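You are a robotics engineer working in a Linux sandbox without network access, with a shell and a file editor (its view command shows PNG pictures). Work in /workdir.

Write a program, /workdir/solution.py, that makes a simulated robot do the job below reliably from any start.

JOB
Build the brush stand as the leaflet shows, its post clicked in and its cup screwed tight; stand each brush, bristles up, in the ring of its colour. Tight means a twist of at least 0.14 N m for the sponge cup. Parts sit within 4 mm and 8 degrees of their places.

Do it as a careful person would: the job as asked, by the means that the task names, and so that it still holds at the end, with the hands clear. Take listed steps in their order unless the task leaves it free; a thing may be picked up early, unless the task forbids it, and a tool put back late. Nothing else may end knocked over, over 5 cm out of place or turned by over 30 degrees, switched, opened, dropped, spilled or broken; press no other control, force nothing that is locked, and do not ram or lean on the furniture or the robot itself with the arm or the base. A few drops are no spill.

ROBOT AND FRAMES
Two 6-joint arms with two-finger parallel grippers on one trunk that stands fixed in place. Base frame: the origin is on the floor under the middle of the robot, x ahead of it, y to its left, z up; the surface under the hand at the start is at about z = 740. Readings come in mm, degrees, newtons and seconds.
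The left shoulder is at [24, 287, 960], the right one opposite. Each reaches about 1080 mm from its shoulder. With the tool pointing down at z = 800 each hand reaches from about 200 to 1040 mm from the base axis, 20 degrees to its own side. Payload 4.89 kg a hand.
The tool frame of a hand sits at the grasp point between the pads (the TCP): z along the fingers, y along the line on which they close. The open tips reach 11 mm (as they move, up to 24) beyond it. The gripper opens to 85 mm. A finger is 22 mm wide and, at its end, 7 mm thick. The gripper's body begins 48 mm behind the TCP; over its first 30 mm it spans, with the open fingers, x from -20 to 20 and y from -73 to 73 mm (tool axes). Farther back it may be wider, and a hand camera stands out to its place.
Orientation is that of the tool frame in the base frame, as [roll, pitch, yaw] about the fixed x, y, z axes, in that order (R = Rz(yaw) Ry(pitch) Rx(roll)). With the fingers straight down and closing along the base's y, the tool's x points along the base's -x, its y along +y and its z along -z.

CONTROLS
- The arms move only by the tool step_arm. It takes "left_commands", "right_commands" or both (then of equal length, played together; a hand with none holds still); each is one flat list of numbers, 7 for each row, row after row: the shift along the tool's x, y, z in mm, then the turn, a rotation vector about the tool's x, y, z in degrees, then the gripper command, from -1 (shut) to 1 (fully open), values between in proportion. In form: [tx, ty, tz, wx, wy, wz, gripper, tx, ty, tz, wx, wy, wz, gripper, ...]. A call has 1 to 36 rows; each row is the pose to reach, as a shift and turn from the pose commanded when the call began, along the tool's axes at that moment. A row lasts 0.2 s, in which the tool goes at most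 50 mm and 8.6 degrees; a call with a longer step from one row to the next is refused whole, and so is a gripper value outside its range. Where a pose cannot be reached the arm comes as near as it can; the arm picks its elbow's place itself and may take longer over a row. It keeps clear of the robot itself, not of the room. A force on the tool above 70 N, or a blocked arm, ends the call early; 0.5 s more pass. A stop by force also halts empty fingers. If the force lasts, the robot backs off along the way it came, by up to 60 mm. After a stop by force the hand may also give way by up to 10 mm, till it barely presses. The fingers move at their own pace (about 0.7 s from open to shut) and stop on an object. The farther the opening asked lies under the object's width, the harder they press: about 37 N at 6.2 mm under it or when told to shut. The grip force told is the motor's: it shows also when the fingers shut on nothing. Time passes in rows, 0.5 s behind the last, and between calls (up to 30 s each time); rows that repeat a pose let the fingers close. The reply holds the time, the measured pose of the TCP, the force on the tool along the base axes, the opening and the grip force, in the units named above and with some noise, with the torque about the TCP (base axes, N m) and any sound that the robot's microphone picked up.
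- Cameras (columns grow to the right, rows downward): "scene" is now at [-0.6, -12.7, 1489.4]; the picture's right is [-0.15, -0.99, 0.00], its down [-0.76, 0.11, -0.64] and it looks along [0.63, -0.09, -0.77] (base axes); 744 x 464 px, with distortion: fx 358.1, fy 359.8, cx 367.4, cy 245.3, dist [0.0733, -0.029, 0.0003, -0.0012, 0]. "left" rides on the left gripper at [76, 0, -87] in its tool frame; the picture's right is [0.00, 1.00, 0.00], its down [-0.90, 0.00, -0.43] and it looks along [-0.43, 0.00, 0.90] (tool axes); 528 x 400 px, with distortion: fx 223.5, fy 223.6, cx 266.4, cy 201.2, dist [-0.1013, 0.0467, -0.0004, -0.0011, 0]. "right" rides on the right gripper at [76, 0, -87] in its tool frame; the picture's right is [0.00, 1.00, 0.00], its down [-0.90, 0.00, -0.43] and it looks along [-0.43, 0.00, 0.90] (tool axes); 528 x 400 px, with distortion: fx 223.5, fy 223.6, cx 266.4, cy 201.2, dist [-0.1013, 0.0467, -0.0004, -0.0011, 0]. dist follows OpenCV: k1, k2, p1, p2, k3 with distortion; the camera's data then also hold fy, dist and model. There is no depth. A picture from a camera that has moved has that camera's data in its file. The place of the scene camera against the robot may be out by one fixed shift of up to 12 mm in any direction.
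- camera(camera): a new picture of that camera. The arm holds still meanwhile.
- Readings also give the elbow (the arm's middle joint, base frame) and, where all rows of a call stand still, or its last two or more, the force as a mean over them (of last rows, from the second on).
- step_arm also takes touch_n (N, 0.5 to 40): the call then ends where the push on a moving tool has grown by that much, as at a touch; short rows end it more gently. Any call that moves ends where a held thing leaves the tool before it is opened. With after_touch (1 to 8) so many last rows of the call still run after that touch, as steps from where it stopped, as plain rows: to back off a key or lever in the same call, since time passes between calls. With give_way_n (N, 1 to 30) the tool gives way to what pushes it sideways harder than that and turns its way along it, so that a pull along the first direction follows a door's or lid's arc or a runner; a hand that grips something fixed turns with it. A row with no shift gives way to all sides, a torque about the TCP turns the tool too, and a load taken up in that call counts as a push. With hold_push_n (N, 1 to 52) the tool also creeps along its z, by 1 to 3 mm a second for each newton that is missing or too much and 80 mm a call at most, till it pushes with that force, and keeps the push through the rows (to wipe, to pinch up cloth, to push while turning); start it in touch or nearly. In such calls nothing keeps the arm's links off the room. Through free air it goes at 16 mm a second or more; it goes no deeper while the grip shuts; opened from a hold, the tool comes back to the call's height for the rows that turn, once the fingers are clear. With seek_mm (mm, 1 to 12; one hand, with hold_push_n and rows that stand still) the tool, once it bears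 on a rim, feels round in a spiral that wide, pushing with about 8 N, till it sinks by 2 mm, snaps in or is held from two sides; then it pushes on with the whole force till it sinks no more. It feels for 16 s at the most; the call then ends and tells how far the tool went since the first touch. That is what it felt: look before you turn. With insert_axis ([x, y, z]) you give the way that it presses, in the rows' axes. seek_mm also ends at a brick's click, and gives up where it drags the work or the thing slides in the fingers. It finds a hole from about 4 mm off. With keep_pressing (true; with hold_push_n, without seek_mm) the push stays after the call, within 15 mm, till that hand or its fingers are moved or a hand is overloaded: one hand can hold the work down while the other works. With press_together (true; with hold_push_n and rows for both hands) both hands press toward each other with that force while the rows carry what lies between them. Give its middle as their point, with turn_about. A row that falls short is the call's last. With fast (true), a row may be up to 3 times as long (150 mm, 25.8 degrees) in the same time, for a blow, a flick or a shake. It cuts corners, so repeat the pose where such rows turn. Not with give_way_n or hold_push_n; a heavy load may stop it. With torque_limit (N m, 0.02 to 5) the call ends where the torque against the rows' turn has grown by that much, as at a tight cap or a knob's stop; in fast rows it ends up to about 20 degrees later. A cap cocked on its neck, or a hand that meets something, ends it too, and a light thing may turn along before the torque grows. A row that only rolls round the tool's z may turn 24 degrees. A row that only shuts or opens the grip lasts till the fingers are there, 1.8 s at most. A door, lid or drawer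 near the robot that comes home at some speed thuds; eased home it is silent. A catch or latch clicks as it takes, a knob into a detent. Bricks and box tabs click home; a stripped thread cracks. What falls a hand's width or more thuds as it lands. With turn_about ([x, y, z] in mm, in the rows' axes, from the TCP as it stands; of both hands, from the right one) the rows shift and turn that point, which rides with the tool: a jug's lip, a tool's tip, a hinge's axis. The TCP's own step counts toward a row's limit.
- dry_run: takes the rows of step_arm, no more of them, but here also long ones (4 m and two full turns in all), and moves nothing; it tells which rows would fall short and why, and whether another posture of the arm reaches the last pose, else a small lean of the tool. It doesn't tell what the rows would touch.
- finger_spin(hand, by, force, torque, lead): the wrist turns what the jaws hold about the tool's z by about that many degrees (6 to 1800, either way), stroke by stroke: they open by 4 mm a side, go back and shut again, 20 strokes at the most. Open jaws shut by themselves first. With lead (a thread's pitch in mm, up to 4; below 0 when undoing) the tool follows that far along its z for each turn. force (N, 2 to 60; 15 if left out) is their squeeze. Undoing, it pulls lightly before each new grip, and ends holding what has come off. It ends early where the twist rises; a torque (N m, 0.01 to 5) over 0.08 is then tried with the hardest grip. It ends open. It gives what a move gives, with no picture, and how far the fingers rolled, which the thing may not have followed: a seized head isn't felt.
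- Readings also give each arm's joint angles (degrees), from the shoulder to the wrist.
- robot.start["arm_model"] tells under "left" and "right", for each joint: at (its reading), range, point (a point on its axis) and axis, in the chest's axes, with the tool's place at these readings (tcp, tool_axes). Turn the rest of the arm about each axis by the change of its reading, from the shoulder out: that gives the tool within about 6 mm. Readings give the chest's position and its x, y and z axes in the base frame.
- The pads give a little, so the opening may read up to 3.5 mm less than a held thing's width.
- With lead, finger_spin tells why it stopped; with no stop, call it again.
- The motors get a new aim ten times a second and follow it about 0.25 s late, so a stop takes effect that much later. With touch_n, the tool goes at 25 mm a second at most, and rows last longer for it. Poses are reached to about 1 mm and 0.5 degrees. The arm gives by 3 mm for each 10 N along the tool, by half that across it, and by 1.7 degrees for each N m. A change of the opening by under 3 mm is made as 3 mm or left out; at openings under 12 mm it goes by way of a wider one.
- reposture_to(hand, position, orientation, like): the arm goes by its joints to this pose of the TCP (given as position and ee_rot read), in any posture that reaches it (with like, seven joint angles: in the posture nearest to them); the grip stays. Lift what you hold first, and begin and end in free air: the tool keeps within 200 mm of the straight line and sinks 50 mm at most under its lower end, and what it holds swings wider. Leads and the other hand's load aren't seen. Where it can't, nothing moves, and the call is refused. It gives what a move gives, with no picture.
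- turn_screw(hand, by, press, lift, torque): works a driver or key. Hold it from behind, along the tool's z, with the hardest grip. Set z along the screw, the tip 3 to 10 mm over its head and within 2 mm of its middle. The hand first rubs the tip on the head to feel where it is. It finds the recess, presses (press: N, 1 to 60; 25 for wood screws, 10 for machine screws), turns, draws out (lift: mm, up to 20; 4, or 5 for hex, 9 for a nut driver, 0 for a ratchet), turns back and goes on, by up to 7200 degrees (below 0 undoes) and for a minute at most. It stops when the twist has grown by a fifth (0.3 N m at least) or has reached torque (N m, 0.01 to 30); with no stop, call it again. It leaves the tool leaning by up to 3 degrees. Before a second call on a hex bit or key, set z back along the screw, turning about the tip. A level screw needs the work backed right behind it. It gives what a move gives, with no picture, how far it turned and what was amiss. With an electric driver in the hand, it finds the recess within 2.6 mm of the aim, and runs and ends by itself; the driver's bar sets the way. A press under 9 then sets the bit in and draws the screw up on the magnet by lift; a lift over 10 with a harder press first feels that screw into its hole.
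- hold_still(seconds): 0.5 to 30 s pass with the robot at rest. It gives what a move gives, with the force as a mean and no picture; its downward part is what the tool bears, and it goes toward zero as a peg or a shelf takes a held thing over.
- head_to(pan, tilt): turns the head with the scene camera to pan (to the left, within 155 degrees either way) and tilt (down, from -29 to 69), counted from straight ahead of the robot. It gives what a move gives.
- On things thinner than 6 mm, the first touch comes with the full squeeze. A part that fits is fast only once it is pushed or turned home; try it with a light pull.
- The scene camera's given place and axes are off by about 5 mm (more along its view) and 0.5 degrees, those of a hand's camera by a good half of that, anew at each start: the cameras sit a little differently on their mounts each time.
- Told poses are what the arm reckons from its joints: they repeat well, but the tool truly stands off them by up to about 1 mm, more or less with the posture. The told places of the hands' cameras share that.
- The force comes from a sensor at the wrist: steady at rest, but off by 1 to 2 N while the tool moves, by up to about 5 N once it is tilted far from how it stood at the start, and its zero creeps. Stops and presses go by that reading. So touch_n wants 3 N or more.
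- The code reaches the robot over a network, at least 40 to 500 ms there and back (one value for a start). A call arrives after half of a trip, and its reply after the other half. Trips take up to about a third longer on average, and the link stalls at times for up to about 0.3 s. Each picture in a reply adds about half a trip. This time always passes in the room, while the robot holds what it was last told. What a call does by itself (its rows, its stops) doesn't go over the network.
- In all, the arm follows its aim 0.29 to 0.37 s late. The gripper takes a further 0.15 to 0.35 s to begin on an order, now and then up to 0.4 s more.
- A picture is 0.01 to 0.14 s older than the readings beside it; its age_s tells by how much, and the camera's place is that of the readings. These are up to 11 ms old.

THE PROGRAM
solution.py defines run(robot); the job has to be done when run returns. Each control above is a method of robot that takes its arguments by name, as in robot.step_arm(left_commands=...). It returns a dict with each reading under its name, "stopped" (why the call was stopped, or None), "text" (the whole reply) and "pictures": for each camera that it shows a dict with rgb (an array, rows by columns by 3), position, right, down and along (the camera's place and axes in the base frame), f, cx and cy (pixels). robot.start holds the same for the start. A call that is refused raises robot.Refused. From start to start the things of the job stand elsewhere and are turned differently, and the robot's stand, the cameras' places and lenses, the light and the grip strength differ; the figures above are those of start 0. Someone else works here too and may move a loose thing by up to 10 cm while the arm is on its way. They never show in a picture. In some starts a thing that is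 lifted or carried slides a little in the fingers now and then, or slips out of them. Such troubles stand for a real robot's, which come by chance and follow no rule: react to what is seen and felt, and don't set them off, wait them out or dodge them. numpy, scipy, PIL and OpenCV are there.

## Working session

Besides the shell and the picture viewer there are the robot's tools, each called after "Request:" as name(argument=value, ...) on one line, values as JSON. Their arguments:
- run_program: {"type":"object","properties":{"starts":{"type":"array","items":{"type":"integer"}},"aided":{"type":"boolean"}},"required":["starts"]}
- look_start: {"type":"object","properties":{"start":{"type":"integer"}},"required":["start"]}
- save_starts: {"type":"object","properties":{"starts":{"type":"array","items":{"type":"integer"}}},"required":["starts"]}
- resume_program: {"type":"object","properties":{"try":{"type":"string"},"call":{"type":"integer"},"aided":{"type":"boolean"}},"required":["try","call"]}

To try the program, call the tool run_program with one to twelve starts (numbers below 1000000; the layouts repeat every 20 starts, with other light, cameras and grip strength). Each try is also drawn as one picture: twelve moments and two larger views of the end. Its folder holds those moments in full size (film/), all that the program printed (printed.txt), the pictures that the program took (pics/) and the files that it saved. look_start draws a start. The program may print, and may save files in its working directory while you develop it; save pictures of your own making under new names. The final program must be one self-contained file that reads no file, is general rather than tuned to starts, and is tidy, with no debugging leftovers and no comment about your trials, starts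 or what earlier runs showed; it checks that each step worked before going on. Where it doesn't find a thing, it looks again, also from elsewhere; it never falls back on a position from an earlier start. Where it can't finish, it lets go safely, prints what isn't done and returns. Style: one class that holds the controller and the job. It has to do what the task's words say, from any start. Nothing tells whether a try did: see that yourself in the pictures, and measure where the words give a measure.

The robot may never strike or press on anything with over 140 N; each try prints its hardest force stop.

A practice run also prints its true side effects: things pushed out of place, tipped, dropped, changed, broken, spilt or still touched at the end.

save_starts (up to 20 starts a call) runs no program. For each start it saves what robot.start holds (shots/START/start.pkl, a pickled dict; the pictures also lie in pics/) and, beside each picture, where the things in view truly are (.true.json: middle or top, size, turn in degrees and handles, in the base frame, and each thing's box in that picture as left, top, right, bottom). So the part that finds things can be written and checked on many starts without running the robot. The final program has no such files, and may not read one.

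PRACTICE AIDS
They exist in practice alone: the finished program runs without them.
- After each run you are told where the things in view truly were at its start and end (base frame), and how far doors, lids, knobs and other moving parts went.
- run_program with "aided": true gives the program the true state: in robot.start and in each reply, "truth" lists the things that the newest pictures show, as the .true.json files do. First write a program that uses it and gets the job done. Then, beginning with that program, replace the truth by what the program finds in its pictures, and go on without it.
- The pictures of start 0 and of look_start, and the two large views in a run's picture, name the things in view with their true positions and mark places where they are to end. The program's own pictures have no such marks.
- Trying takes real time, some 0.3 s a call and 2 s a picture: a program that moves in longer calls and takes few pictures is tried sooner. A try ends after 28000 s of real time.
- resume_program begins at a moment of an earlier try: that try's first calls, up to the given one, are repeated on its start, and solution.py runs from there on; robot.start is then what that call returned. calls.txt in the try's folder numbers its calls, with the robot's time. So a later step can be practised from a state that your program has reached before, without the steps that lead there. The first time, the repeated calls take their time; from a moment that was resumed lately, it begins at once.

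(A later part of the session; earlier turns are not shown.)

```bash
cd /workdir && cat src/a_head.py
```

```text
"""Builds the brush stand and stands each brush in the ring of its colour.

Lengths are in mm, angles in degrees, forces in N. A pose is a 4 x 4 matrix in
the base frame. A thing's own frame has its origin in the middle of its
underside and z along its axis.
"""
from contextlib import suppress
from functools import lru_cache
from itertools import islice, product
from types import SimpleNamespace

import cv2
import numpy as np
from scipy.ndimage import gaussian_filter, maximum_filter
from scipy.optimize import least_squares, linear_sum_assignment, minimize
from scipy.spatial.distance import cdist
from scipy.spatial.transform import Rotation

HANDS = ("left", "right")
OTHER = {"left": "right", "right": "left"}
SIDE = {"left": 1, "right": -1}
X, Y, Z = np.eye(3)
DOWN = np.diag([-1.0, 1.0, -1.0])

# The parts in the leaflet's order. Heights of each one's underside over the foot's: at its
# place, where it first meets the stand, and up to where it may come to a stop on its way in.
PARTS = {
    "post": (6.0, 22.0, 15.0), "black sleeve": (22.0, 127.5, 60.0), "disc": (58.0, 127.5, 66.0),
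    "gold sleeve": (78.0, 127.5, 90.0), "cup": (118.5, 127.5, 124.5), "egg": (137.0, 146.0, 142.0),
}
BRUSH_HEIGHTS = (6.0, 64.5, 16.0)
BRUSH_ORDER = ("purple", "green", "yellow", "red", "teal", "pink", "white", "orange", "blue")
ORDER = (*PARTS, *BRUSH_ORDER)
# Things that may slide a long way in the fingers, and how much higher they are carried for it.
LONG, SAG = ("post", *BRUSH_ORDER), 25.0
# The post's tip meets the gripper's palm before this sleeve is down; it slides the rest.
SLIDE = {"black sleeve": 20.0}
# The pitch of the cup's thread, and the twist in N m that leaves it safely tight.
PITCH, TIGHT = 0.8, 0.2
# How deep the post stands in the parts board, and how thick it is across its broad faces.
POST_SLOT, POST_THICKNESS = 12.0, 9.0
# The opening that holds the soft egg.
EGG_GRIP = 25.0

# Brushes in the order of their rings, anticlockwise from the back:
# the handle's diameter and length, the whole length, the head's radius.
BRUSHES = {
    "purple": (16.0, 102, 159, 13.5), "yellow": (11.0, 100, 144, 4.5),
    "red": (14.5, 100, 163, 13.0), "teal": (11.0, 102, 149, 5.5),
    "pink": (16.0, 101, 173, 17.0), "white": (13.0, 103, 167, 10.0),
    "orange": (11.0, 97, 139, 4.5), "blue": (14.0, 103, 163, 11.0),
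    "green": (11.0, 100, 139, 4.0),
}
RING_CIRCLE = 60.0
BLOCK_HOLES = [(x, y, 6.0) for x in (-75, 0, 75) for y in (-60, 0, 60)]

# The level to which each camera's picture of the table is brought.
GREY = 200.0
# Colours against the table's white: hue, its tolerance, then the ranges of
# chroma and of lightness, both as logarithms.
COLOURS = {
    "mint": (155, 40, 0.07, 0.45, -1.3, 9), "wood": (52, 28, 0.11, 0.42, -1.1, 9),
    "gold": (62, 26, 0.36, 9, -9, 9), "brass": (68, 26, 0.17, 9, -9, 9),
    "black": (0, 180, -9, 0.40, -9, -0.85), "white": (0, 180, -9, 0.24, -0.85, 9),
    "rose": (-20, 14, 0.33, 9, -1.1, 9), "crimson": (-10, 16, 0.42, 9, -9, 9),
    "purple": (-62, 24, 0.27, 9, -1.4, 9), "yellow": (72, 17, 0.40, 9, -1.3, 9),
    "red": (-7, 13, 0.50, 9, -9, 9), "teal": (183, 24, 0.24, 9, -1.5, 9),
    "pink": (-22, 16, 0.20, 0.72, -1.0, 9), "orange": (36, 17, 0.40, 9, -1.3, 9),
    "blue": (240, 25, 0.28, 9, -1.5, 9), "green": (130, 28, 0.25, 9, -1.6, 9),
}

# Straight edges of the open gripper's outline, on its +y side (tool frame).
GRIPPER_EDGES = np.array([
    [[11.07, 46, 7.09], [11.07, 51, 7.09]], [[-3, 42.1, 9.49], [8, 42.1, 9.49]],
    [[-9.84, 42.11, -26], [-9.84, 42.11, 1]], [[16.88, 25, -54.5], [16.88, 33, -45.14]],
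    [[11.45, 9, -49.5], [11.45, 14, -49.5]], [[12.86, 72.79, -42], [12.86, 72.02, -48]],
    [[8.23, 54.97, -13], [8.23, 54.98, -23]], [[8.39, 60, -32.5], [8.39, 64, -34.04]],
])
OPEN = 85.0
TABLE = 740.0
WRIST = 242.0
READY = 65.0
# From the foot, to a hand's own side: where it waits, and from where it watches the stand.
PARKING, LOOKOUT = (-100, 560, 280), (-30, 400, 280)


# ---------------------------------------------------------------- geometry

def turn(axis, degrees):
    return Rotation.from_rotvec(np.asarray(axis, float) * np.radians(degrees)).as_matrix()


def pose(place=(0, 0, 0), axes=None):
    matrix = np.eye(4)
    matrix[:3, 3] = place
    if axes is not None:
        matrix[:3, :3] = axes
    return matrix


def pointing(place, axis):
    """The pose whose z is along an axis and whose y is level."""
    yaw, tilt = np.degrees([np.arctan2(axis[1], axis[0]), np.arccos(np.clip(axis[2], -1, 1))])
    return pose(place, turn(Z, yaw) @ turn(Y, tilt))


def inverse(frame):
    return pose(-frame[:3, :3].T @ frame[:3, 3], frame[:3, :3].T)


def carry(frame, points):
    return np.asarray(points, float) @ frame[:3, :3].T + frame[:3, 3]


def shifted(frame, by):
    return pose(frame[:3, 3] + by, frame[:3, :3])


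def nudged(frame, change, about=(0, 0, 0)):
    """The pose after a shift and a turn about a point, all in its own axes."""
    axes = turn(change[3:], 1)
    return frame @ pose(np.asarray(change[:3]) + about - axes @ about, axes)


def wrap(degrees):
    return (degrees + 180.0) % 360.0 - 180.0


def yaw_of(frame):
    return np.degrees(np.arctan2(-frame[0, 1], frame[1, 1]))


def tilt_of(frame):
    return np.degrees(np.arccos(np.clip(frame[2, 2], -1, 1)))


def lies(frame):
    return tilt_of(frame) > 55


def spin_of(frame):
    """How far a lying thing is rolled about its axis, in whole quarter turns."""
    return 90 * round(np.degrees(np.arctan2(frame[2, 1], -frame[2, 0])) / 90)


def gap(one, other):
    return float(np.linalg.norm(one[:3, 3] - other[:3, 3]))


def angle_between(one, other):
    return np.degrees(np.arccos(np.clip((np.sum(one[:3, :3] * other[:3, :3]) - 1) / 2, -1, 1)))


def raised(frame, height):
    return shifted(frame, (height - frame[2, 3]) * Z)


def backed_off(tool, by):
    return shifted(tool, -by * tool[:3, 2])


def tool_axes(yaw, lean=0.0, roll=0.0):
    """Fingers down; with a positive lean the camera's side of the hand is low."""
    return turn(Z, yaw) @ turn(Y, -lean) @ turn(X, roll) @ DOWN


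def upright(tool):
    return pose(tool[:3, 3], tool_axes(yaw_of(tool)))


def heading(hand, tool):
    """The direction in which the arm reaches out for a pose."""
    x, y, _ = carry(tool, -WRIST * Z) - (60, 420 * SIDE[hand], 0)
    return np.degrees(np.arctan2(y, x) + SIDE[hand] * np.arcsin(133 / max(np.hypot(x, y), 133)))


def tool_angles(hand, tool, wrist=0.0):
    """Yaw, lean and roll; the yaw is the one that turns the wrist by about `wrist`."""
    yaw, pitch, roll = Rotation.from_matrix(tool[:3, :3] @ DOWN).as_euler("ZYX", degrees=True)
    middle = heading(hand, tool) + wrist
    return np.array([middle + wrap(yaw - middle), -pitch, roll])


def straight_path(hand, start, target, step, swing, wrist=0.0):
    """Poses along a line, gentle at both ends, that keep the wrist within its range."""
    first = tool_angles(hand, start, wrist)
    change = tool_angles(hand, target) - first
    if abs(wrap(change[0])) < 10:
        change[0] = wrap(change[0])
    angle = np.hypot(*change[:2]) + abs(change[2])
    count = int(np.ceil(max(gap(start, target) / step, angle / swing, 1)))
    shares = np.append((np.arange(count) + 0.5) / count, 1.0)
    return [pose(start[:3, 3] + share * (target - start)[:3, 3],
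                 tool_axes(*(first + share * change))) for share in shares]


def path_through(hand, corners, step, swing, wrist):
    return [tool for start, end in zip(corners, corners[1:])
            for tool in straight_path(hand, start, end, step, swing, wrist)]


def facing(point, distance, yaw, lean):
    """The tool's pose in which its camera has a free view of a point."""
    axes = tool_axes(yaw, lean)
    return pose(point - axes @ (76 - 0.17 * distance, 0, distance - 87), axes)


CAMERA_MOUNT = pose((76, 0, -87), np.array([[0, 1, 0], [-0.9026, 0, -0.4305],
                                            [-0.4305, 0, 0.9026]]).T)


# ------------------------------------------------------------------ shapes

def lathe(profile, grow=0.0, at=(0, 0), sides=24):
    """Points on a round body, given as (height, radius) pairs."""
    heights, radii = np.array(profile, float).T
    if len(heights) > 1:
        heights[[0, -1]] += (-grow, grow)
    angle = np.linspace(0, 2 * np.pi, sides, endpoint=False)
    return np.vstack([np.column_stack([at[0] + (r + grow) * np.cos(angle),
                                       at[1] + (r + grow) * np.sin(angle),
                                       np.full(sides, z)]) for z, r in zip(heights, radii)])


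def brick(low, high, grow=0.0):
    return np.array([(x, y, z) for x in (low[0] - grow, high[0] + grow)
                     for y in (low[1] - grow, high[1] + grow)
                     for z in (low[2] - grow, high[2] + grow)], float)


def plate(height, grow=0.0):
    """The outline that foot and disc share: round, with a flat at the front."""
    points = lathe([(0, 86), (height, 86)], grow, sides=72)
    points[:, 0] = np.maximum(points[:, 0], -78 - grow)
    return points


def piece(colour, shape, *size, weight=1.0, band=3.5, **more):
    """A convex part of a thing in one colour, and the band round it that is not."""
    return SimpleNamespace(colour=colour, weight=weight, points=shape(*size, **more),
                           halo=shape(*size, grow=band, **more))


def ring_place(colour):
    return turn(Z, 40 * list(BRUSHES).index(colour)) @ (RING_CIRCLE * X)


def leaning_in_ring(colour, seat, lean):
    """How a brush stands when the disc is turned a little against the foot."""
    swing = lean * ring_place(colour) / RING_CIRCLE
    return nudged(seat, np.append(np.zeros(3), swing), (BRUSH_HEIGHTS[1] - BRUSH_HEIGHTS[0]) * Z)


def make_shapes():
    """For each thing: its pieces as seen, its bulk as stacked cylinders, the width and height
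    of its grip, its tilts when lying, and the turn after which it is alike again."""
    def thing(pieces, bulk=(), width=0.0, grip=0.0, tilts=(), alike=15, seen=0.3):
        points = np.vstack([one.points for one in pieces])
        skin = [lathe([(z, radius) for z in np.linspace(low, high, 2 + int(high - low) // 15)],
                      sides=8 + int(radius) // 2) for low, high, radius in bulk]
        skin = np.vstack(skin or [points])
        return SimpleNamespace(pieces=pieces, points=points, outlines=[pieces[0].points], bulk=bulk,
                               skin=skin, length=skin[:, 2].max(), width=width, grip=grip,
                               tilts=tilts, alike=alike, seen=seen)

    def box(colour, low, high):
        return thing([piece(colour, brick, low, high, band=8)], alike=180)

    def rings(colour_of, height, extra, **more):
        return [piece(colour_of(colour), lathe, [(height, size[0] / 2 + extra)],
                      at=ring_place(colour), **more) for colour, size in BRUSHES.items()]

    egg = [(0, 8.5), (6, 15.6), (16, 19.4), (28, 18.7), (42, 12.4), (54, 3.5)]
    shapes = {
        "table": box("white", (-2000, -2000, -50), (2000, 2000, 0)),
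        "leaflet": box("white", (0, -260, -20), (150, 260, 335)),
        "board": box("laden wood", (-140, -105, 0), (140, 105, 16)),
        "block": box("crimson", (-104.5, -87.5, 0), (104.5, 87.5, 36)),
        "foot": thing([piece("mint", plate, 22)] + rings(lambda _: "hollow", 22, 3.3, weight=0.06),
                      [(0, 22, 86)], alike=360),
        "post": thing([piece("gold", brick, (-4.5, -7, 0), (4.5, 7, 107)),
                       piece("brass", lathe, [(111, 2.5), (121, 2.5)], weight=0.2, band=2.5)],
                      [(0, 109, 7), (109, 121, 2.5)], 14, 80, (90,), 180),
        "black sleeve": thing([piece("black", lathe, [(0, 13.5), (36, 13.5)])],
                              [(0, 36, 13.5)], 27, 31, (90,)),
        "disc": thing([piece("black", plate, 6.5, weight=0.5)]
                      + rings(lambda colour: colour, 6.5, 8.4, weight=0.2, band=7),
                      [(0, 6.5, 86), (6.5, 20, 16)], 32, 21.5, (), 360),
        "bare disc": thing([piece("black", plate, 6.5)]),
        "gold sleeve": thing([piece("gold", lathe, [(0, 13.5), (40, 13.5)])],
                             [(0, 40, 13.5)], 27, 28, (90,)),
        "cup": thing([piece("gold", lathe, [(0, 14), (17, 20.3), (27, 20.3)])],
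                     [(0, 14, 14), (14, 27, 20.5)], 41, 23, (69,)),
        "egg": thing([piece("rose", lathe, egg)], [(0, 5, 14), (5, 36, 19.5), (36, 54, 13)],
                     39, 26, (77, 95, 114)),
    }
    shapes["cup"].outlines = [lathe([(0, 14), (16, 14)]), lathe([(16, 20.3), (27, 20.3)])]
    for colour, (width, handle, length, head) in BRUSHES.items():
        radius, neck, waist = width / 2, min(132, length - 10), 0.75 * head
        grip = [(0, 0.72 * radius), (72, radius), (handle, 0.95 * radius)]
        bristles = [(neck, waist), ((neck + length) / 2, 0.9 * head)]
        crown = [piece("brass", lathe, [(handle, radius), (neck, waist)], weight=0.4),
                 piece("black", lathe, bristles, weight=0.4)]
        bulk = [(0, 116, radius), (116, neck + 4, max(radius, waist)), (neck + 4, length, head)]
        tilt = 90 - np.degrees(max(0.28 * radius / 72, (0.9 * head - 0.72 * radius) / length))
        shapes[colour] = thing([piece(colour, lathe, grip)] + crown, bulk, width, 85, (tilt,),
                               seen=0.15)
        shapes[colour + " top"] = thing([piece(colour, lathe, grip[1:])] + crown, bulk, seen=0.25)
    return shapes


SHAPES = make_shapes()


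def middle_of(name):
    return Z * SHAPES[name].length / 2


def apart(name, one, other):
    """How far the middle of a thing at one pose is from that at another."""
    return gap(one @ pose(middle_of(name)), other @ pose(middle_of(name)))


def knuckle_depth(opening):
    """Where the fingers' joints lie along the tool's z."""
    return np.sqrt(57.5 ** 2 - (opening / 2 - 5.7) ** 2) - 77.5


def tip_depth(opening):
    return knuckle_depth(opening) + 44.5


def gripper_parts(opening):
    """The gripper as convex prisms: an outline in y and z, and half a thickness."""
    pad, joint = opening / 2, knuckle_depth(opening)
    crank = np.interp(opening, (0, 45, 85), (-65, -77, -89))
    side = [
        ([(pad, joint + 7), (pad, joint + 44.5), (pad + 7, joint + 44.5), (pad + 13, joint + 34),
          (pad + 14, joint + 7)], 11),
        ([(pad + 1, joint + 7), (pad + 14, joint + 7), (pad + 32, joint - 2),
          (pad + 30, joint - 12), (pad + 1, joint - 6)], 13.5),
        ([(pad + 1, joint + 3), (pad + 14, joint - 2), (20, -80), (6, -75)], 19.5),
        ([(pad + 19, joint - 4), (pad + 32, joint - 3), (70, crank), (54, crank)], 13.5),
    ]
    mirrored = [([(-y, z) for y, z in outline], half) for outline, half in side]
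    body = [([(-20, -48), (20, -48), (38, -64), (-38, -64)], 20),
            ([(-22, -62), (22, -62), (38, -80), (-38, -80)], 32)]
    return side + mirrored + body


@lru_cache(maxsize=None)
def gripper_balls(opening):
    """The hand, its camera and the wrist as balls: x, y, z, radius."""
    balls = [(82, 0, -98, 24), (62, 0, -125, 14), (0, 0, -WRIST, 65)]
    balls += [(0, 0, z, 42) for z in (-110, -140, -170, -200)]
    for outline, half in gripper_parts(opening):
        for start, end in zip(outline, outline[1:] + outline[:1]):
            steps = int(np.hypot(*np.subtract(end, start)) / 8) + 1
            balls += [(x, y, z, 0) for y, z in np.linspace(start, end, steps, endpoint=False)
                      for x in np.linspace(-half, half, 2 + int(half / 6))]
    return np.array(balls, float)


def arm_balls(hand, tool, opening):
    """The hand and the joints of the wrist, as balls in the base frame."""
    balls = gripper_balls(round(opening))
    across = turn(Z, heading(hand, tool)) @ Y
    ahead = np.cross(tool[:3, 2], across)
    joint = carry(tool, -WRIST * Z) - 100 * ahead / np.linalg.norm(ahead)
    return np.vstack([np.column_stack([carry(tool, balls[:, :3]), balls[:, 3]])]
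                     + [np.append(joint + SIDE[hand] * out * across, 62) for out in (0, 65, 130)])


def distance_to(name, frame, points):
    """How far points lie outside a thing; negative inside it."""
    def outside(*beyond):
        beyond = np.array(beyond)
        return np.linalg.norm(np.maximum(beyond, 0), axis=0) + np.minimum(beyond.max(0), 0)

    shape, local = SHAPES[name], carry(inverse(frame), points)
    if not shape.bulk:
        return outside(*np.maximum(shape.skin.min(0) - local, local - shape.skin.max(0)).T)
    out, up = np.hypot(local[:, 0], local[:, 1]), local[:, 2]
    return np.min([outside(out - radius, np.maximum(low - up, up - high))
                   for low, high, radius in shape.bulk], 0)


def overlap(name, frame, other, at):
    """Whether the middle of one of two things lies within the other."""
    return min(distance_to(other, at, carry(frame, [middle_of(name)]))[0],
               distance_to(name, frame, carry(at, [middle_of(other)]))[0]) < 3


def room_for(balls, things):
    """The least distance of some balls from each thing that is within 20 mm."""
    rooms = [20.0]
    for name, frame in things.items():
        skin, reach = carry(frame, SHAPES[name].skin), balls[:, 3:] + 20
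        near = balls[((balls[:, :3] > skin.min(0) - reach)
                      & (balls[:, :3] < skin.max(0) + reach)).all(1)]
        if len(near):
            rooms.append((distance_to(name, frame, near[:, :3]) - near[:, 3]).min())
    return np.array(rooms)


def crowding(hand, tools, opening, things):
    """A cost for passing close to things with the hand at these poses."""
    rooms = room_for(np.vstack([arm_balls(hand, tool, opening) for tool in tools]), things)
    return np.exp(-rooms / 3).sum() if rooms.min() > 0.8 else np.inf


def exposure(name, frame, tool, things):
    """How much of a thing's length a hand's camera would see from a pose."""
    eye = (tool @ CAMERA_MOUNT)[:3, 3]
    points = carry(frame, np.linspace(0.3, 1.7, 6)[:, None] * middle_of(name))
    rays = np.linspace(points, eye, 50)[4:].reshape(-1, 3)
    rooms = [distance_to(other, at, rays) for other, at in things.items() if other != name]
    share = np.mean(np.reshape(rooms, (-1, len(points))).min(0) > 2)
    if name not in BRUSHES:
        return share
    sight = eye - points.mean(0)
    return share * min(0.75, np.linalg.norm(np.cross(sight, frame[:3, 2])) / np.linalg.norm(sight))


def grasp_depth(name, frame, grip, lean):
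    """How far beyond the TCP a thing is held, so that the fingers stay off what it rests on."""
    shape = SHAPES[name]
    tool = frame @ pose(grip * Z, tool_axes(-spin_of(frame), abs(lean)))
    lowest = carry(tool, [(x, 0, tip_depth(shape.width)) for x in (-11, 11)])[:, 2].min()
    floor = carry(frame, shape.points)[:, 2].min()
    return max(15.0 if lean else 10.0, (lowest - floor - 2.0) / min(tool[2, 2], -0.1))


def holds_for(name, frame, target):
    """The heights and leans of the grips that may bring a thing to a target, the best first.

    A long thing is stood up only with the camera low, from where that sees its end."""
    grips, leans = [SHAPES[name].grip], [0]
    if lies(target):
        leans = [side * (tilt_of(target) + more) for more in (0, 15, -15, 30) for side in (1, -1)]
        if name == "post" or "sleeve" in name:
            grips = [share * grips[0] for share in (1, 0.7, 0.4)]
        elif name in BRUSHES:
            grips = (70, 95, 45, 120, 20)
            leans = [side * lean for lean in (90, 70, 110, 50, 130, 35, 145) for side in (1, -1)]
    elif name in BRUSHES:
        leans = (45, 35, 55, 25, 65)
    elif lies(frame):
        leans = (45, 55, 35, 65) + (() if name == "post" else (-55, -65))
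    return [(grip, lean, grasp_depth(name, target if lies(target) else frame, grip, lean))
            for lean in leans for grip in grips]


def ways_to_hold(hand, name, frame, hold, things, any_side):
    """The free ways for a hand to come to a thing at a pose, and to leave with it or without."""
    (grip, lean, depth), shape, ways = hold, SHAPES[name], []
    others = {other: at for other, at in things.items() if other != name}
    yaws = range(0, 360, 90 if name == "post" else 15)
    for yaw in yaws if any_side else [180 * (lean < 0) - spin_of(frame)]:
        tool = backed_off(frame @ pose(grip * Z, tool_axes(yaw, lean)), depth)
        wrist = abs(wrap(tool_angles(hand, tool)[0] - heading(hand, tool)))
        if tool[2, 2] > -0.3 or wrist > 160:
            continue
        width = POST_THICKNESS if name == "post" and yaw % 180 else shape.width
        shut = [shifted(tool, up * Z) for up in (20, 40, 65, 90, 120)]
        empty = [backed_off(tool, by) for by in (0, 20, 40)]
        empty += [shifted(backed_off(tool, READY), up * Z) for up in (0, 30, 60)]
        cost = 0.0005 * wrist + 0.1 * (shape.width - width) + crowding(hand, shut, width, others)
        if cost < np.inf:
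            more, opening = min((crowding(hand, empty, opening, {**others, name: frame}), opening)
                                for opening in (width + 12, width + 24))
            if more < np.inf:
                ways.append(SimpleNamespace(
                    cost=cost + more, yaw=yaw, tool=tool, opening=opening, width=width, grip=grip,
                    grasp=inverse(frame) @ tool, in_reach=None))
    return ways


def between_pads(name, held, grip):
    """A thing's pose in the tool frame once the pads have centred and squared it."""
    x, y, z = held[:3, 2]
    axes = turn((-z, 0, x) / np.hypot(x, z), -np.degrees(np.arcsin(y))) @ held[:3, :3]
    if name == "post":
        axes = axes @ turn(Z, 45 - (np.degrees(np.arctan2(axes[1, 0], axes[1, 1])) + 45) % 90)
    return pose(carry(held, grip * Z) * (1, 0, 1) - axes @ (grip * Z), axes)
```

```bash
cd /workdir && sed -n 1,470p src/c_class.py
```

```text
# ------------------------------------------------------------------- robot

class BrushStand:
    """The controller and the job. A step that fails raises RuntimeError."""

    def __init__(self, robot):
        self.robot = robot
        self.state = dict(robot.start)
        self.aims = {hand: self.tool(hand) for hand in HANDS}
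        self.openings = dict.fromkeys(HANDS, OPEN)
        self.gains = {camera: gain_of(shot) for camera, shot in robot.start["pictures"].items()}
        self.mounts = dict.fromkeys(self.gains, np.zeros(6))
        self.poses = {"table": pose(TABLE * Z)}
        self.held = dict.fromkeys(HANDS)
        self.done = []
        self.clues = {}
        self.screwed = 0.0
        self.post_popped = False

    # Moving

    def call(self, control, **arguments):
        try:
            reply = getattr(self.robot, control)(**arguments)
        except self.robot.Refused as refusal:
            raise RuntimeError(f"{control} was refused: {refusal}") from refusal
        self.state.update(reply)
        if "pop" in str(reply.get("heard")) and "post" in self.done:
            self.post_popped = True
        return reply

    def tool(self, hand):
        axes = Rotation.from_euler("xyz", self.state[hand + "_ee_rot"], degrees=True).as_matrix()
        return pose(self.state[hand + "_position"], axes)

    def wrist(self, hand):
        """About how far the wrist is turned; this tells its two limits apart."""
        return SIDE[hand] * self.state[hand + "_joint angles"][-1] / 2

    def commands(self, hand, poses):
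        rows, last = [], np.zeros(3)
        for frame in poses:
            step = inverse(self.aims[hand]) @ frame
            swing = Rotation.from_matrix(step[:3, :3]).as_rotvec(degrees=True)
            if np.linalg.norm(swing - last) > 180:
                swing *= 1 - 360 / np.linalg.norm(swing)
            rows += [*step[:3, 3], *swing, 2 * self.openings[hand] / OPEN - 1]
            last = swing
        return {hand + "_commands": [float(value) for value in rows]}

    def play(self, hand, poses, **options):
        """Runs one call of rows and keeps track of the commanded pose."""
        reply = self.call("step_arm", **self.commands(hand, poses), **options)
        tool = self.tool(hand)
        on_aim = gap(tool, poses[-1]) < 0.9 and angle_between(tool, poses[-1]) < 0.6
        self.aims[hand] = poses[-1] if on_aim else tool
        if self.held[hand] and not self.still_holds(hand):
            raise RuntimeError(f"the {self.held[hand].name} left the fingers")
        return reply

    def move(self, hand, target, step=45.0, **options):
        """Moves in a straight line; tells whether the hand came through without a stop."""
        poses = straight_path(hand, self.aims[hand], target, step, 7.4, self.wrist(hand)) + [target]
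        while poses:
            far = [angle_between(self.aims[hand], frame) > 90 for frame in poses[:36]]
            count = (far + [True]).index(True)
            stopped = self.play(hand, poses[:count], **options)["stopped"]
            if stopped or gap(self.tool(hand), poses[count - 1]) > 10:
                return False
            poses = poses[count:]
        return True

    def keeps_apart(self, hand, corners):
        """Whether a way from where a hand is stays well off the other hand."""
        spine = np.linspace(0, -WRIST, 5)[:, None] * Z
        other = carry(self.tool(OTHER[hand]), spine)
        tools = path_through(hand, [self.aims[hand], *corners], 30, 15, self.wrist(hand))
        gaps = [cdist(carry(tool, spine), other).min() for tool in [self.aims[hand], *tools]]
        return min(gaps) > min(200, gaps[0] - 5)

    def go(self, hand, target, step=45.0):
        """Moves through free air."""
        if gap(self.aims[hand], target) > 1 or angle_between(self.aims[hand], target) > 0.5:
            if not (self.keeps_apart(hand, [target]) and self.move(hand, target, step)):
                raise RuntimeError(f"the {hand} hand was held up")

    def shift(self, hand, by, step=5.0, **options):
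        return self.move(hand, shifted(self.aims[hand], by), step, **options)

    def load(self, hand):
        """The upward force on a hand at rest."""
        return self.call("hold_still", seconds=0.5)[hand + "_contact_force"][2]

    def unload(self, hand):
        """Moves up or down until the hand neither presses nor pulls."""
        for _ in range(4):
            force = self.load(hand)
            if abs(force + 0.5) < 2:
                return
            self.shift(hand, 0.35 * (force + 0.5) * Z)

    def corners(self, hand, stops):
        """A way up, across over some poses and down, as high as the things below require."""
        held, lowest = self.held[hand], max(stop[2, 3] for stop in stops)
        opening = min(OPEN, max(self.openings[hand], self.state[hand + "_opening"]))
        for height in np.arange(lowest, max(lowest + 1, 1150), 20):
            corners = [raised(stop, height) for stop in stops]
            tools = path_through(hand, corners, 20, 10, self.wrist(hand))
            balls = [arm_balls(hand, tool, opening) for tool in tools]
            if held:
                skin = carry(held.frame, SHAPES[held.name].skin)
                sag = SAG * Z * (held.name in LONG)
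                balls += [np.pad(carry(tool, skin) - sag, ((0, 0), (0, 1))) for tool in tools]
            if room_for(np.vstack(balls), self.poses).min() > 17:
                break
        return corners + stops[-1:]

    def route(self, hand, target, *beyond):
        """The corners of a way to a pose that the arm can follow, and go on from; else None.

        Where the hand can't swing round as it leans, it is set upright for the way across."""
        start = self.aims[hand]
        for stops in ([start, target], [start, upright(start), upright(target), target]):
            corners = self.corners(hand, stops)
            poses = path_through(hand, [start, *corners, *beyond], 150, 25, self.wrist(hand))
            rows = self.commands(hand, poses[::-(1 + len(poses) // 37)][::-1])
            if (self.keeps_apart(hand, [*corners, *beyond])
                    and "fall short" not in self.call("dry_run", **rows)["text"]):
                return corners
        return None

    def travel(self, hand, target):
        for corner in self.route(hand, target) or self.corners(hand, [self.aims[hand], target]):
            self.go(hand, corner)

    def grip(self, hand, opening):
        self.openings[hand] = min(opening, OPEN)
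        self.play(hand, [self.aims[hand]] * 2)

    def still_holds(self, hand):
        if self.held[hand].name == "egg":
            return self.state[hand + "_grasp_force"] > 2
        return self.state[hand + "_opening"] > 3

    def feel(self, hand, reach):
        """Feels round for a hole with the held thing, then takes the push off again."""
        aim = self.aims[hand]
        self.play(hand, [aim] * 3, hold_push_n=8, seek_mm=reach,
                  insert_axis=[float(value) for value in -aim[2, :3]])
        self.unload(hand)

    def park(self, hand, offset=PARKING):
        """Takes a hand to its own side, facing the stand."""
        spot = self.poses["foot"][:3, 3] + np.multiply(offset, (1, SIDE[hand], 1))
        target = pose(spot, tool_axes(-SIDE[hand] * 85, 25))
        if gap(self.tool(hand), target) > 30:
            self.travel(hand, target)

    # Looking

    def view(self, camera, picture):
        hands = [(self.tool(hand), self.state[hand + "_opening"]) for hand in HANDS]
        return make_view(picture, self.gains[camera], self.mounts[camera], hands)

    def look(self, camera):
        return self.view(camera, self.call("camera", camera=camera)["pictures"][camera])

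    def look_from(self, hand, targets):
        """Views from those of some poses that the hand can reach."""
        views = []
        for target in targets:
            if (crowding(hand, [target], OPEN, self.poses) < 0.02
                    and self.route(hand, target, raised(target, 1050))):
                self.travel(hand, target)
                views.append(self.look(hand))
        return views

    def look_round(self, hand, name, frame, from_low=False):
        """Yields close views of a thing, first from the sides on which most of it shows."""
        centre, sides, used = carry(frame, middle_of(name)), [], set()
        near = 260 if name in BRUSHES else 215
        stances = [(290, 42)] * from_low
        stances += [(near, 28), (near, 15), (near + 30, 40), (near + 85, 15)]
        for (distance, lean), yaw in product(stances, (-60, 0, 60, -30, 30, -90, 90, -120, 120)):
            target = facing(centre, distance, yaw, lean)
            cost = 0.004 * len(sides) - exposure(name, frame, target, self.poses)
            sides.append((cost, yaw, target))
        for _, yaw, target in sorted(sides, key=lambda side: side[0]):
            for view in self.look_from(hand, [] if yaw in used else [target]):
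                used.add(yaw)
                yield view

    def free_of(self, views, names):
        """The views with what these things and the held ones hide marked as unseen."""
        things = [(name, self.poses[name]) for name in names]
        things += [(held.name, self.tool(hand) @ held.frame)
                   for hand, held in self.held.items() if held]
        bodies = [carry(frame, one.points) for name, frame in things for one in SHAPES[name].pieces]
        return [without(view, bodies) for view in views]

    def calibrate(self, hand):
        """Finds how the hand's camera sits, with the pale table behind the open fingers."""
        picture, best = self.robot.start["pictures"][hand], 0.0
        for shift in ((-80, 80 * SIDE[hand], 30), (-60, 80 * SIDE[hand], 0), None):
            error, share = mount_error(make_view(picture, self.gains[hand]))
            if share > best:
                self.mounts[hand], best = error, share
            if best > 0.7 or not shift:
                return
            self.shift(hand, shift, 45)
            picture = self.call("camera", camera=hand)["pictures"][hand]

    def floor(self, spot):
        """The height of what a thing would rest on at a spot."""
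        height = TABLE
        for name in ("board", "block", "foot", "disc"):
            if name in self.poses:
                frame = self.poses[name]
                if distance_to(name, frame, [(spot[0], spot[1], frame[2, 3] + 3)])[0] < 6:
                    height = frame[2, 3] + SHAPES[name].pieces[0].points[:, 2].max()
        return height

    def shown(self, name, frame):
        """What can be seen of a thing at a pose: of a brush in a ring, only its top."""
        on_foot = distance_to("foot", self.poses["foot"], frame[None, :3, 3])[0] < 10
        return name + " top" if name in BRUSHES and on_foot and not lies(frame) else name

    def sightings(self, views, name, middle, reach, guesses=()):
        """Where a thing may be: (score, name, pose) for each patch of its colour."""
        def spots(height, tilt=0):
            return patches(views, name, tilt, TABLE + height, middle, reach)

        if name in BRUSHES:
            found = []
        elif name == "disc":
            found = [fit_disc(views, spot) for spot in spots(35)[:2]]
        elif name in PARTS:
            levels = (0, PARTS["disc"][0]) if "disc" in self.done else (0,)
            found = [fit_resting(views, name, spot, self.floor(spot), tilt)
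                     for level, tilt in product(levels, (0, *SHAPES[name].tilts))
                     for spot in spots(level + (16 if tilt else 26), tilt)]
        else:
            found = [fit_resting(views, name, spot, TABLE) for spot in spots(middle_of(name)[2])]
        if name in BRUSHES or name == "post" and name in self.clues:
            slanted = [fit_freely(views, self.shown(name, frame), frame, (3, 3, 6, 3, 3))
                       for frame in (*guesses, *rods(views, name, middle, reach))]
            found += [fit for fit in slanted if name in BRUSHES or fit[0] > 0.9]
        return [(score, name, frame) for score, frame in sorted(found, key=lambda one: -one[0])
                if score > 0.3 and frame[0, 3] > 240 and self.unclaimed(name, frame)]

    def unclaimed(self, name, frame):
        """Whether no other loose thing is known to be where this one would be."""
        return not any(overlap(name, frame, other, self.poses[other])
                       for other in ORDER if other in self.poses and name in ORDER)

    def clutter(self, name):
        """The things in known places that could be taken for this one."""
        return [other for other in self.done + self.in_block() if other not in (name, "disc")]

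    def search(self, views, names, middle, reach):
        """Finds things in pictures, each at a place of its own; gives those not found."""
        missing = list(names)
        found = [one for name in names for one in self.sightings(views, name, middle, reach)]
        for _, name, frame in sorted(found, key=lambda one: -one[0]):
            if name in missing and self.unclaimed(name, frame):
                missing.remove(name)
                self.poses[name] = frame
        return missing

    def sweep(self, hand, spot):
        """Views from above, all round a spot."""
        self.openings[hand] = OPEN
        corners = ((-130, -110), (0, -110), (0, 110), (-130, 110))
        return self.look_from(hand, [pose((spot[0] + x, spot[1] + y, 990), tool_axes(0))
                                     for x, y in corners])

    def study(self, hand, name):
        """Looks at a loose thing from close by; False if it isn't near where it was seen."""
        self.openings[hand] = OPEN
        views = list(islice(self.look_round(hand, name, self.poses[name]), 3))
        rough = self.poses.pop(name)
        return bool(views) and self.pin_down(name, self.free_of(views, self.clutter(name)), rough)

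    def pin_down(self, name, views, rough):
        """Finds a loose thing exactly in close views of its rough pose; False if it isn't there."""
        reach = (max(70, SHAPES[name].length),) * 2
        found = self.sightings(views, name, carry(rough, middle_of(name)), reach, [rough])
        score, _, frame = found[0] if found else (0, name, rough)
        centre = carry(frame, middle_of(name))
        if name in PARTS:
            on_floor = fit_closely(views, name, centre, self.floor(centre))
            if name not in ("disc", "post") or on_floor[0] > score - 0.1:
                score, frame = on_floor
        else:
            flat = resting(name, centre, self.floor(centre), yaw_of(frame), *SHAPES[name].tilts)
            frame = flat if gap(flat, frame) < 5 and angle_between(flat, frame) < 4 else frame
        if score < (0.6 if self.unclaimed(name, frame) else 0.9):
            return False
        if name == "post" and not lies(frame):
            frame = pose(frame[:3, 3], self.poses["board"][:3, :3])
            frame = refine(views, name, level_moves(name, frame), (5, 5))
        self.poses[name] = frame
        return True

    def find(self, hand, name):
        """Looks for a loose thing round where it was last known to be, and then farther out."""
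        self.poses.pop(name, None)
        middle = self.clues.get(name, self.poses["block" if name in BRUSHES else "board"])[:2, 3]
        for shift in ((0, 0), (-150, -200), (-150, 200), (150, -200), (150, 200)):
            views = self.free_of(self.sweep(hand, middle + shift), self.clutter(name))
            found = self.sightings(views, name, middle + shift, (300, 280)) if views else []
            for _, _, self.poses[name] in found[:3]:
                if self.study(hand, name):
                    return True
        return False

    def measure(self, name, views, riders=()):
        """Fits a resting thing anew and moves along the things that stand in it.

        False if the last of the views doesn't show it there."""
        frame, last = self.poses[name], views[-1:]
        turns = name in ("foot", "disc") or lies(frame)
        score, near = climb(last, name, level_moves(name, frame), (3, 3, 3)[:2 + turns])
        if score < SHAPES[name].seen:
            if edge_share(views[-1], name, frame) < 0.35:
                return False
        elif gap(near, frame) > 5 and evidence(last, name, near) > evidence(last, name, frame):
            frame, views = near, last
        frame = refine(views, name, level_moves(name, frame), (5, 5, 5)[:2 + turns])
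        self.settle(name, frame, riders)
        return True

    def in_block(self):
        """The brushes that stand in the block's holes."""
        block = self.poses["block"]
        return [name for name in BRUSHES if name in self.poses and tilt_of(self.poses[name]) < 8
                and distance_to("block", block, carry(self.poses[name], [10 * Z])) < -8]

    def confirm(self, name, views):
        """Measures a thing that the hand is coming to. A brush is too thin to tell its distance."""
        if name not in BRUSHES:
            return self.measure(name, views)
        view, frame = views[-1], self.poses[name]
        across, shown = view.frame[:3, 0], self.shown(name, frame)
        score, near = climb([view], shown, lambda by: shifted(frame, by * across), (2,))
        if score > SHAPES[shown].seen and gap(near, frame) < 4:
            self.poses[name] = near
            return True
        return max(edge_share(view, shown, shifted(frame, by * across)) for by in (-1, 0, 1)) > 0.33

    def locate(self, name, views, riders=()):
        """Finds a large thing exactly, near where it was, and moves along what stands in it."""
        before = self.poses[name]
        middle = carry(before, middle_of(name))
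        spots = patches(views, name, 0, middle[2], middle, (220, 220)) if views else []
        score, frame = max((fit_resting(views, name, spot, before[2, 3]) for spot in spots),
                           key=lambda fit: fit[0], default=(0, None))
        if score < SHAPES[name].seen:
            raise RuntimeError(f"the {name} was not found")
        self.settle(name, refine(views, name, level_moves(name, frame), (5, 5, 5)), riders)

    def settle(self, name, frame, riders):
        for rider in riders:
            self.poses[rider] = frame @ inverse(self.poses[name]) @ self.poses[rider]
        self.poses[name] = frame

    def overview(self):
        """Finds the foot, the board and the block roughly, with the head's camera."""
        view = self.view("scene", self.robot.start["pictures"]["scene"])
        for pan in (0, 20, -20, None):
            if not self.search([view], ["foot"], (580, 0), (300, 600)):
                middle = self.poses["foot"][:2, 3]
                if not self.search([view], ["board", "block"], middle, (230, 450)):
                    return
            if pan is None:
                raise RuntimeError("the foot, the board or the block is not in view")
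            for hand in HANDS:
                self.go(hand, pose((450, SIDE[hand] * 560, 1080), tool_axes(0)))
            self.call("head_to", pan=pan, tilt=50)
            view = self.look("scene")

    def stand(self):
        """The part by which the stand is measured, and its other parts so far."""
        name = "disc" if "disc" in self.done else "foot"
        return name, [other for other in ["foot"] + self.done if other != name]

    def find_stand(self, hand):
        name, riders = self.stand()
        top = carry(self.poses[name], 22 * Z)
        views = self.look_from(hand, [facing(top, 290, SIDE[hand] * yaw, 10) for yaw in (-40, 20)])
        self.locate(name, self.free_of(views, []), riders)

    def follow_stand(self, view):
        """Measures where the stand is now; False if it isn't about where it was."""
        name, riders = self.stand()
        return self.measure(name, self.free_of([view], set(riders) - {"foot"}), riders)

    def find_brushes(self, hand, names):
        """Finds the block, and which of these brushes stands in which of its holes."""
        top, known = carry(self.poses["block"], 60 * Z), self.in_block()
        views = self.look_from(hand, [facing(top, 300, yaw, 25) for yaw in (-20, 35, 80)])
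        self.locate("block", views, known)
        holes = [pose(hole) for hole in carry(self.poses["block"], BLOCK_HOLES)]
        scores = np.zeros((len(names), len(holes)))
        for (row, name), (column, hole) in product(enumerate(names), enumerate(holes)):
            as_before = name in known and gap(self.poses[name], hole) < 15
            scores[row, column] = likeness(views, name, hole) + 0.2 * as_before
        for row, column in zip(*linear_sum_assignment(-scores)):
            if scores[row, column] > 0.12:
                self.poses[names[row]] = holes[column]

    def find_parts(self, hand):
        """Finds the board, and the loose parts on it and round it."""
        middle = self.poses["board"][:3, 3]
        views = self.sweep(hand, middle)
        self.locate("board", views)
        names = [name for name in PARTS if name not in self.done]
        for name in names:
            self.poses.pop(name, None)
        if "disc" in names:
            names.remove("disc")
            self.search(views, ["disc"], middle, (300, 280))
        hidden = ({"disc"} ^ set(self.done)) & set(self.poses)
        self.search(self.free_of(views, hidden), names, middle, (300, 280))

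    def survey(self):
        for hand in HANDS:
            self.calibrate(hand)
        self.overview()
        self.poses["leaflet"] = pose(self.poses["foot"][:3, 3] + 160 * X, turn(Y, 35))
        self.park("left")
        self.find_brushes("right", list(BRUSHES))
        self.park("right")
        self.find_stand("left")
        self.poses["leaflet"] = self.poses["foot"] @ pose(168 * X, turn(Y, 35))
        self.find_parts("left")

    def check_stand(self, hand, view):
        """Measures the stand under a held thing. The disc hides it from that hand's camera,
        and the other hand's tells only if it has moved a good way."""
        hidden, before = self.held[hand].name == "disc", dict(self.poses)
        there = self.follow_stand(self.look(OTHER[hand]) if hidden else view)
        if hidden:
            there, self.poses = there and gap(before["foot"], self.poses["foot"]) < 12, before
        if not there:
            raise RuntimeError("the stand is not where it was")

    def check_grip(self, hand, view, in_doubt):
        """Measures how the held thing sits between the fingers; a small swing counts in doubt."""
        held, tool = self.held[hand], self.tool(hand)
        slid, swung = fit_held(view, held.name, grip_moves(held.name, tool, held.frame),
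                               (held.last_view, held.origin))
        if in_doubt or gap(slid, swung) > 7:
            held.frame = inverse(tool) @ swung
        elif gap(slid, tool @ held.frame) > 2.5:
            held.frame = inverse(tool) @ slid

    def unseen(self, hand, names, view):
        """Those things that are not seen in their places, in a view or else from round about."""
        def shows(one, name):
            frames = [self.seat(name)]
            if name in BRUSHES:
                frames += [leaning_in_ring(name, frames[0], lean) for lean in (-5, 5)]
            shown = self.shown(name, frames[0])
            return any(likeness([one], shown, frame) > SHAPES[shown].seen for frame in frames)

        views, missing = [view], []
        for name in names:
            more = islice(self.look_round(hand, name, self.seat(name), from_low=True), 3)
```

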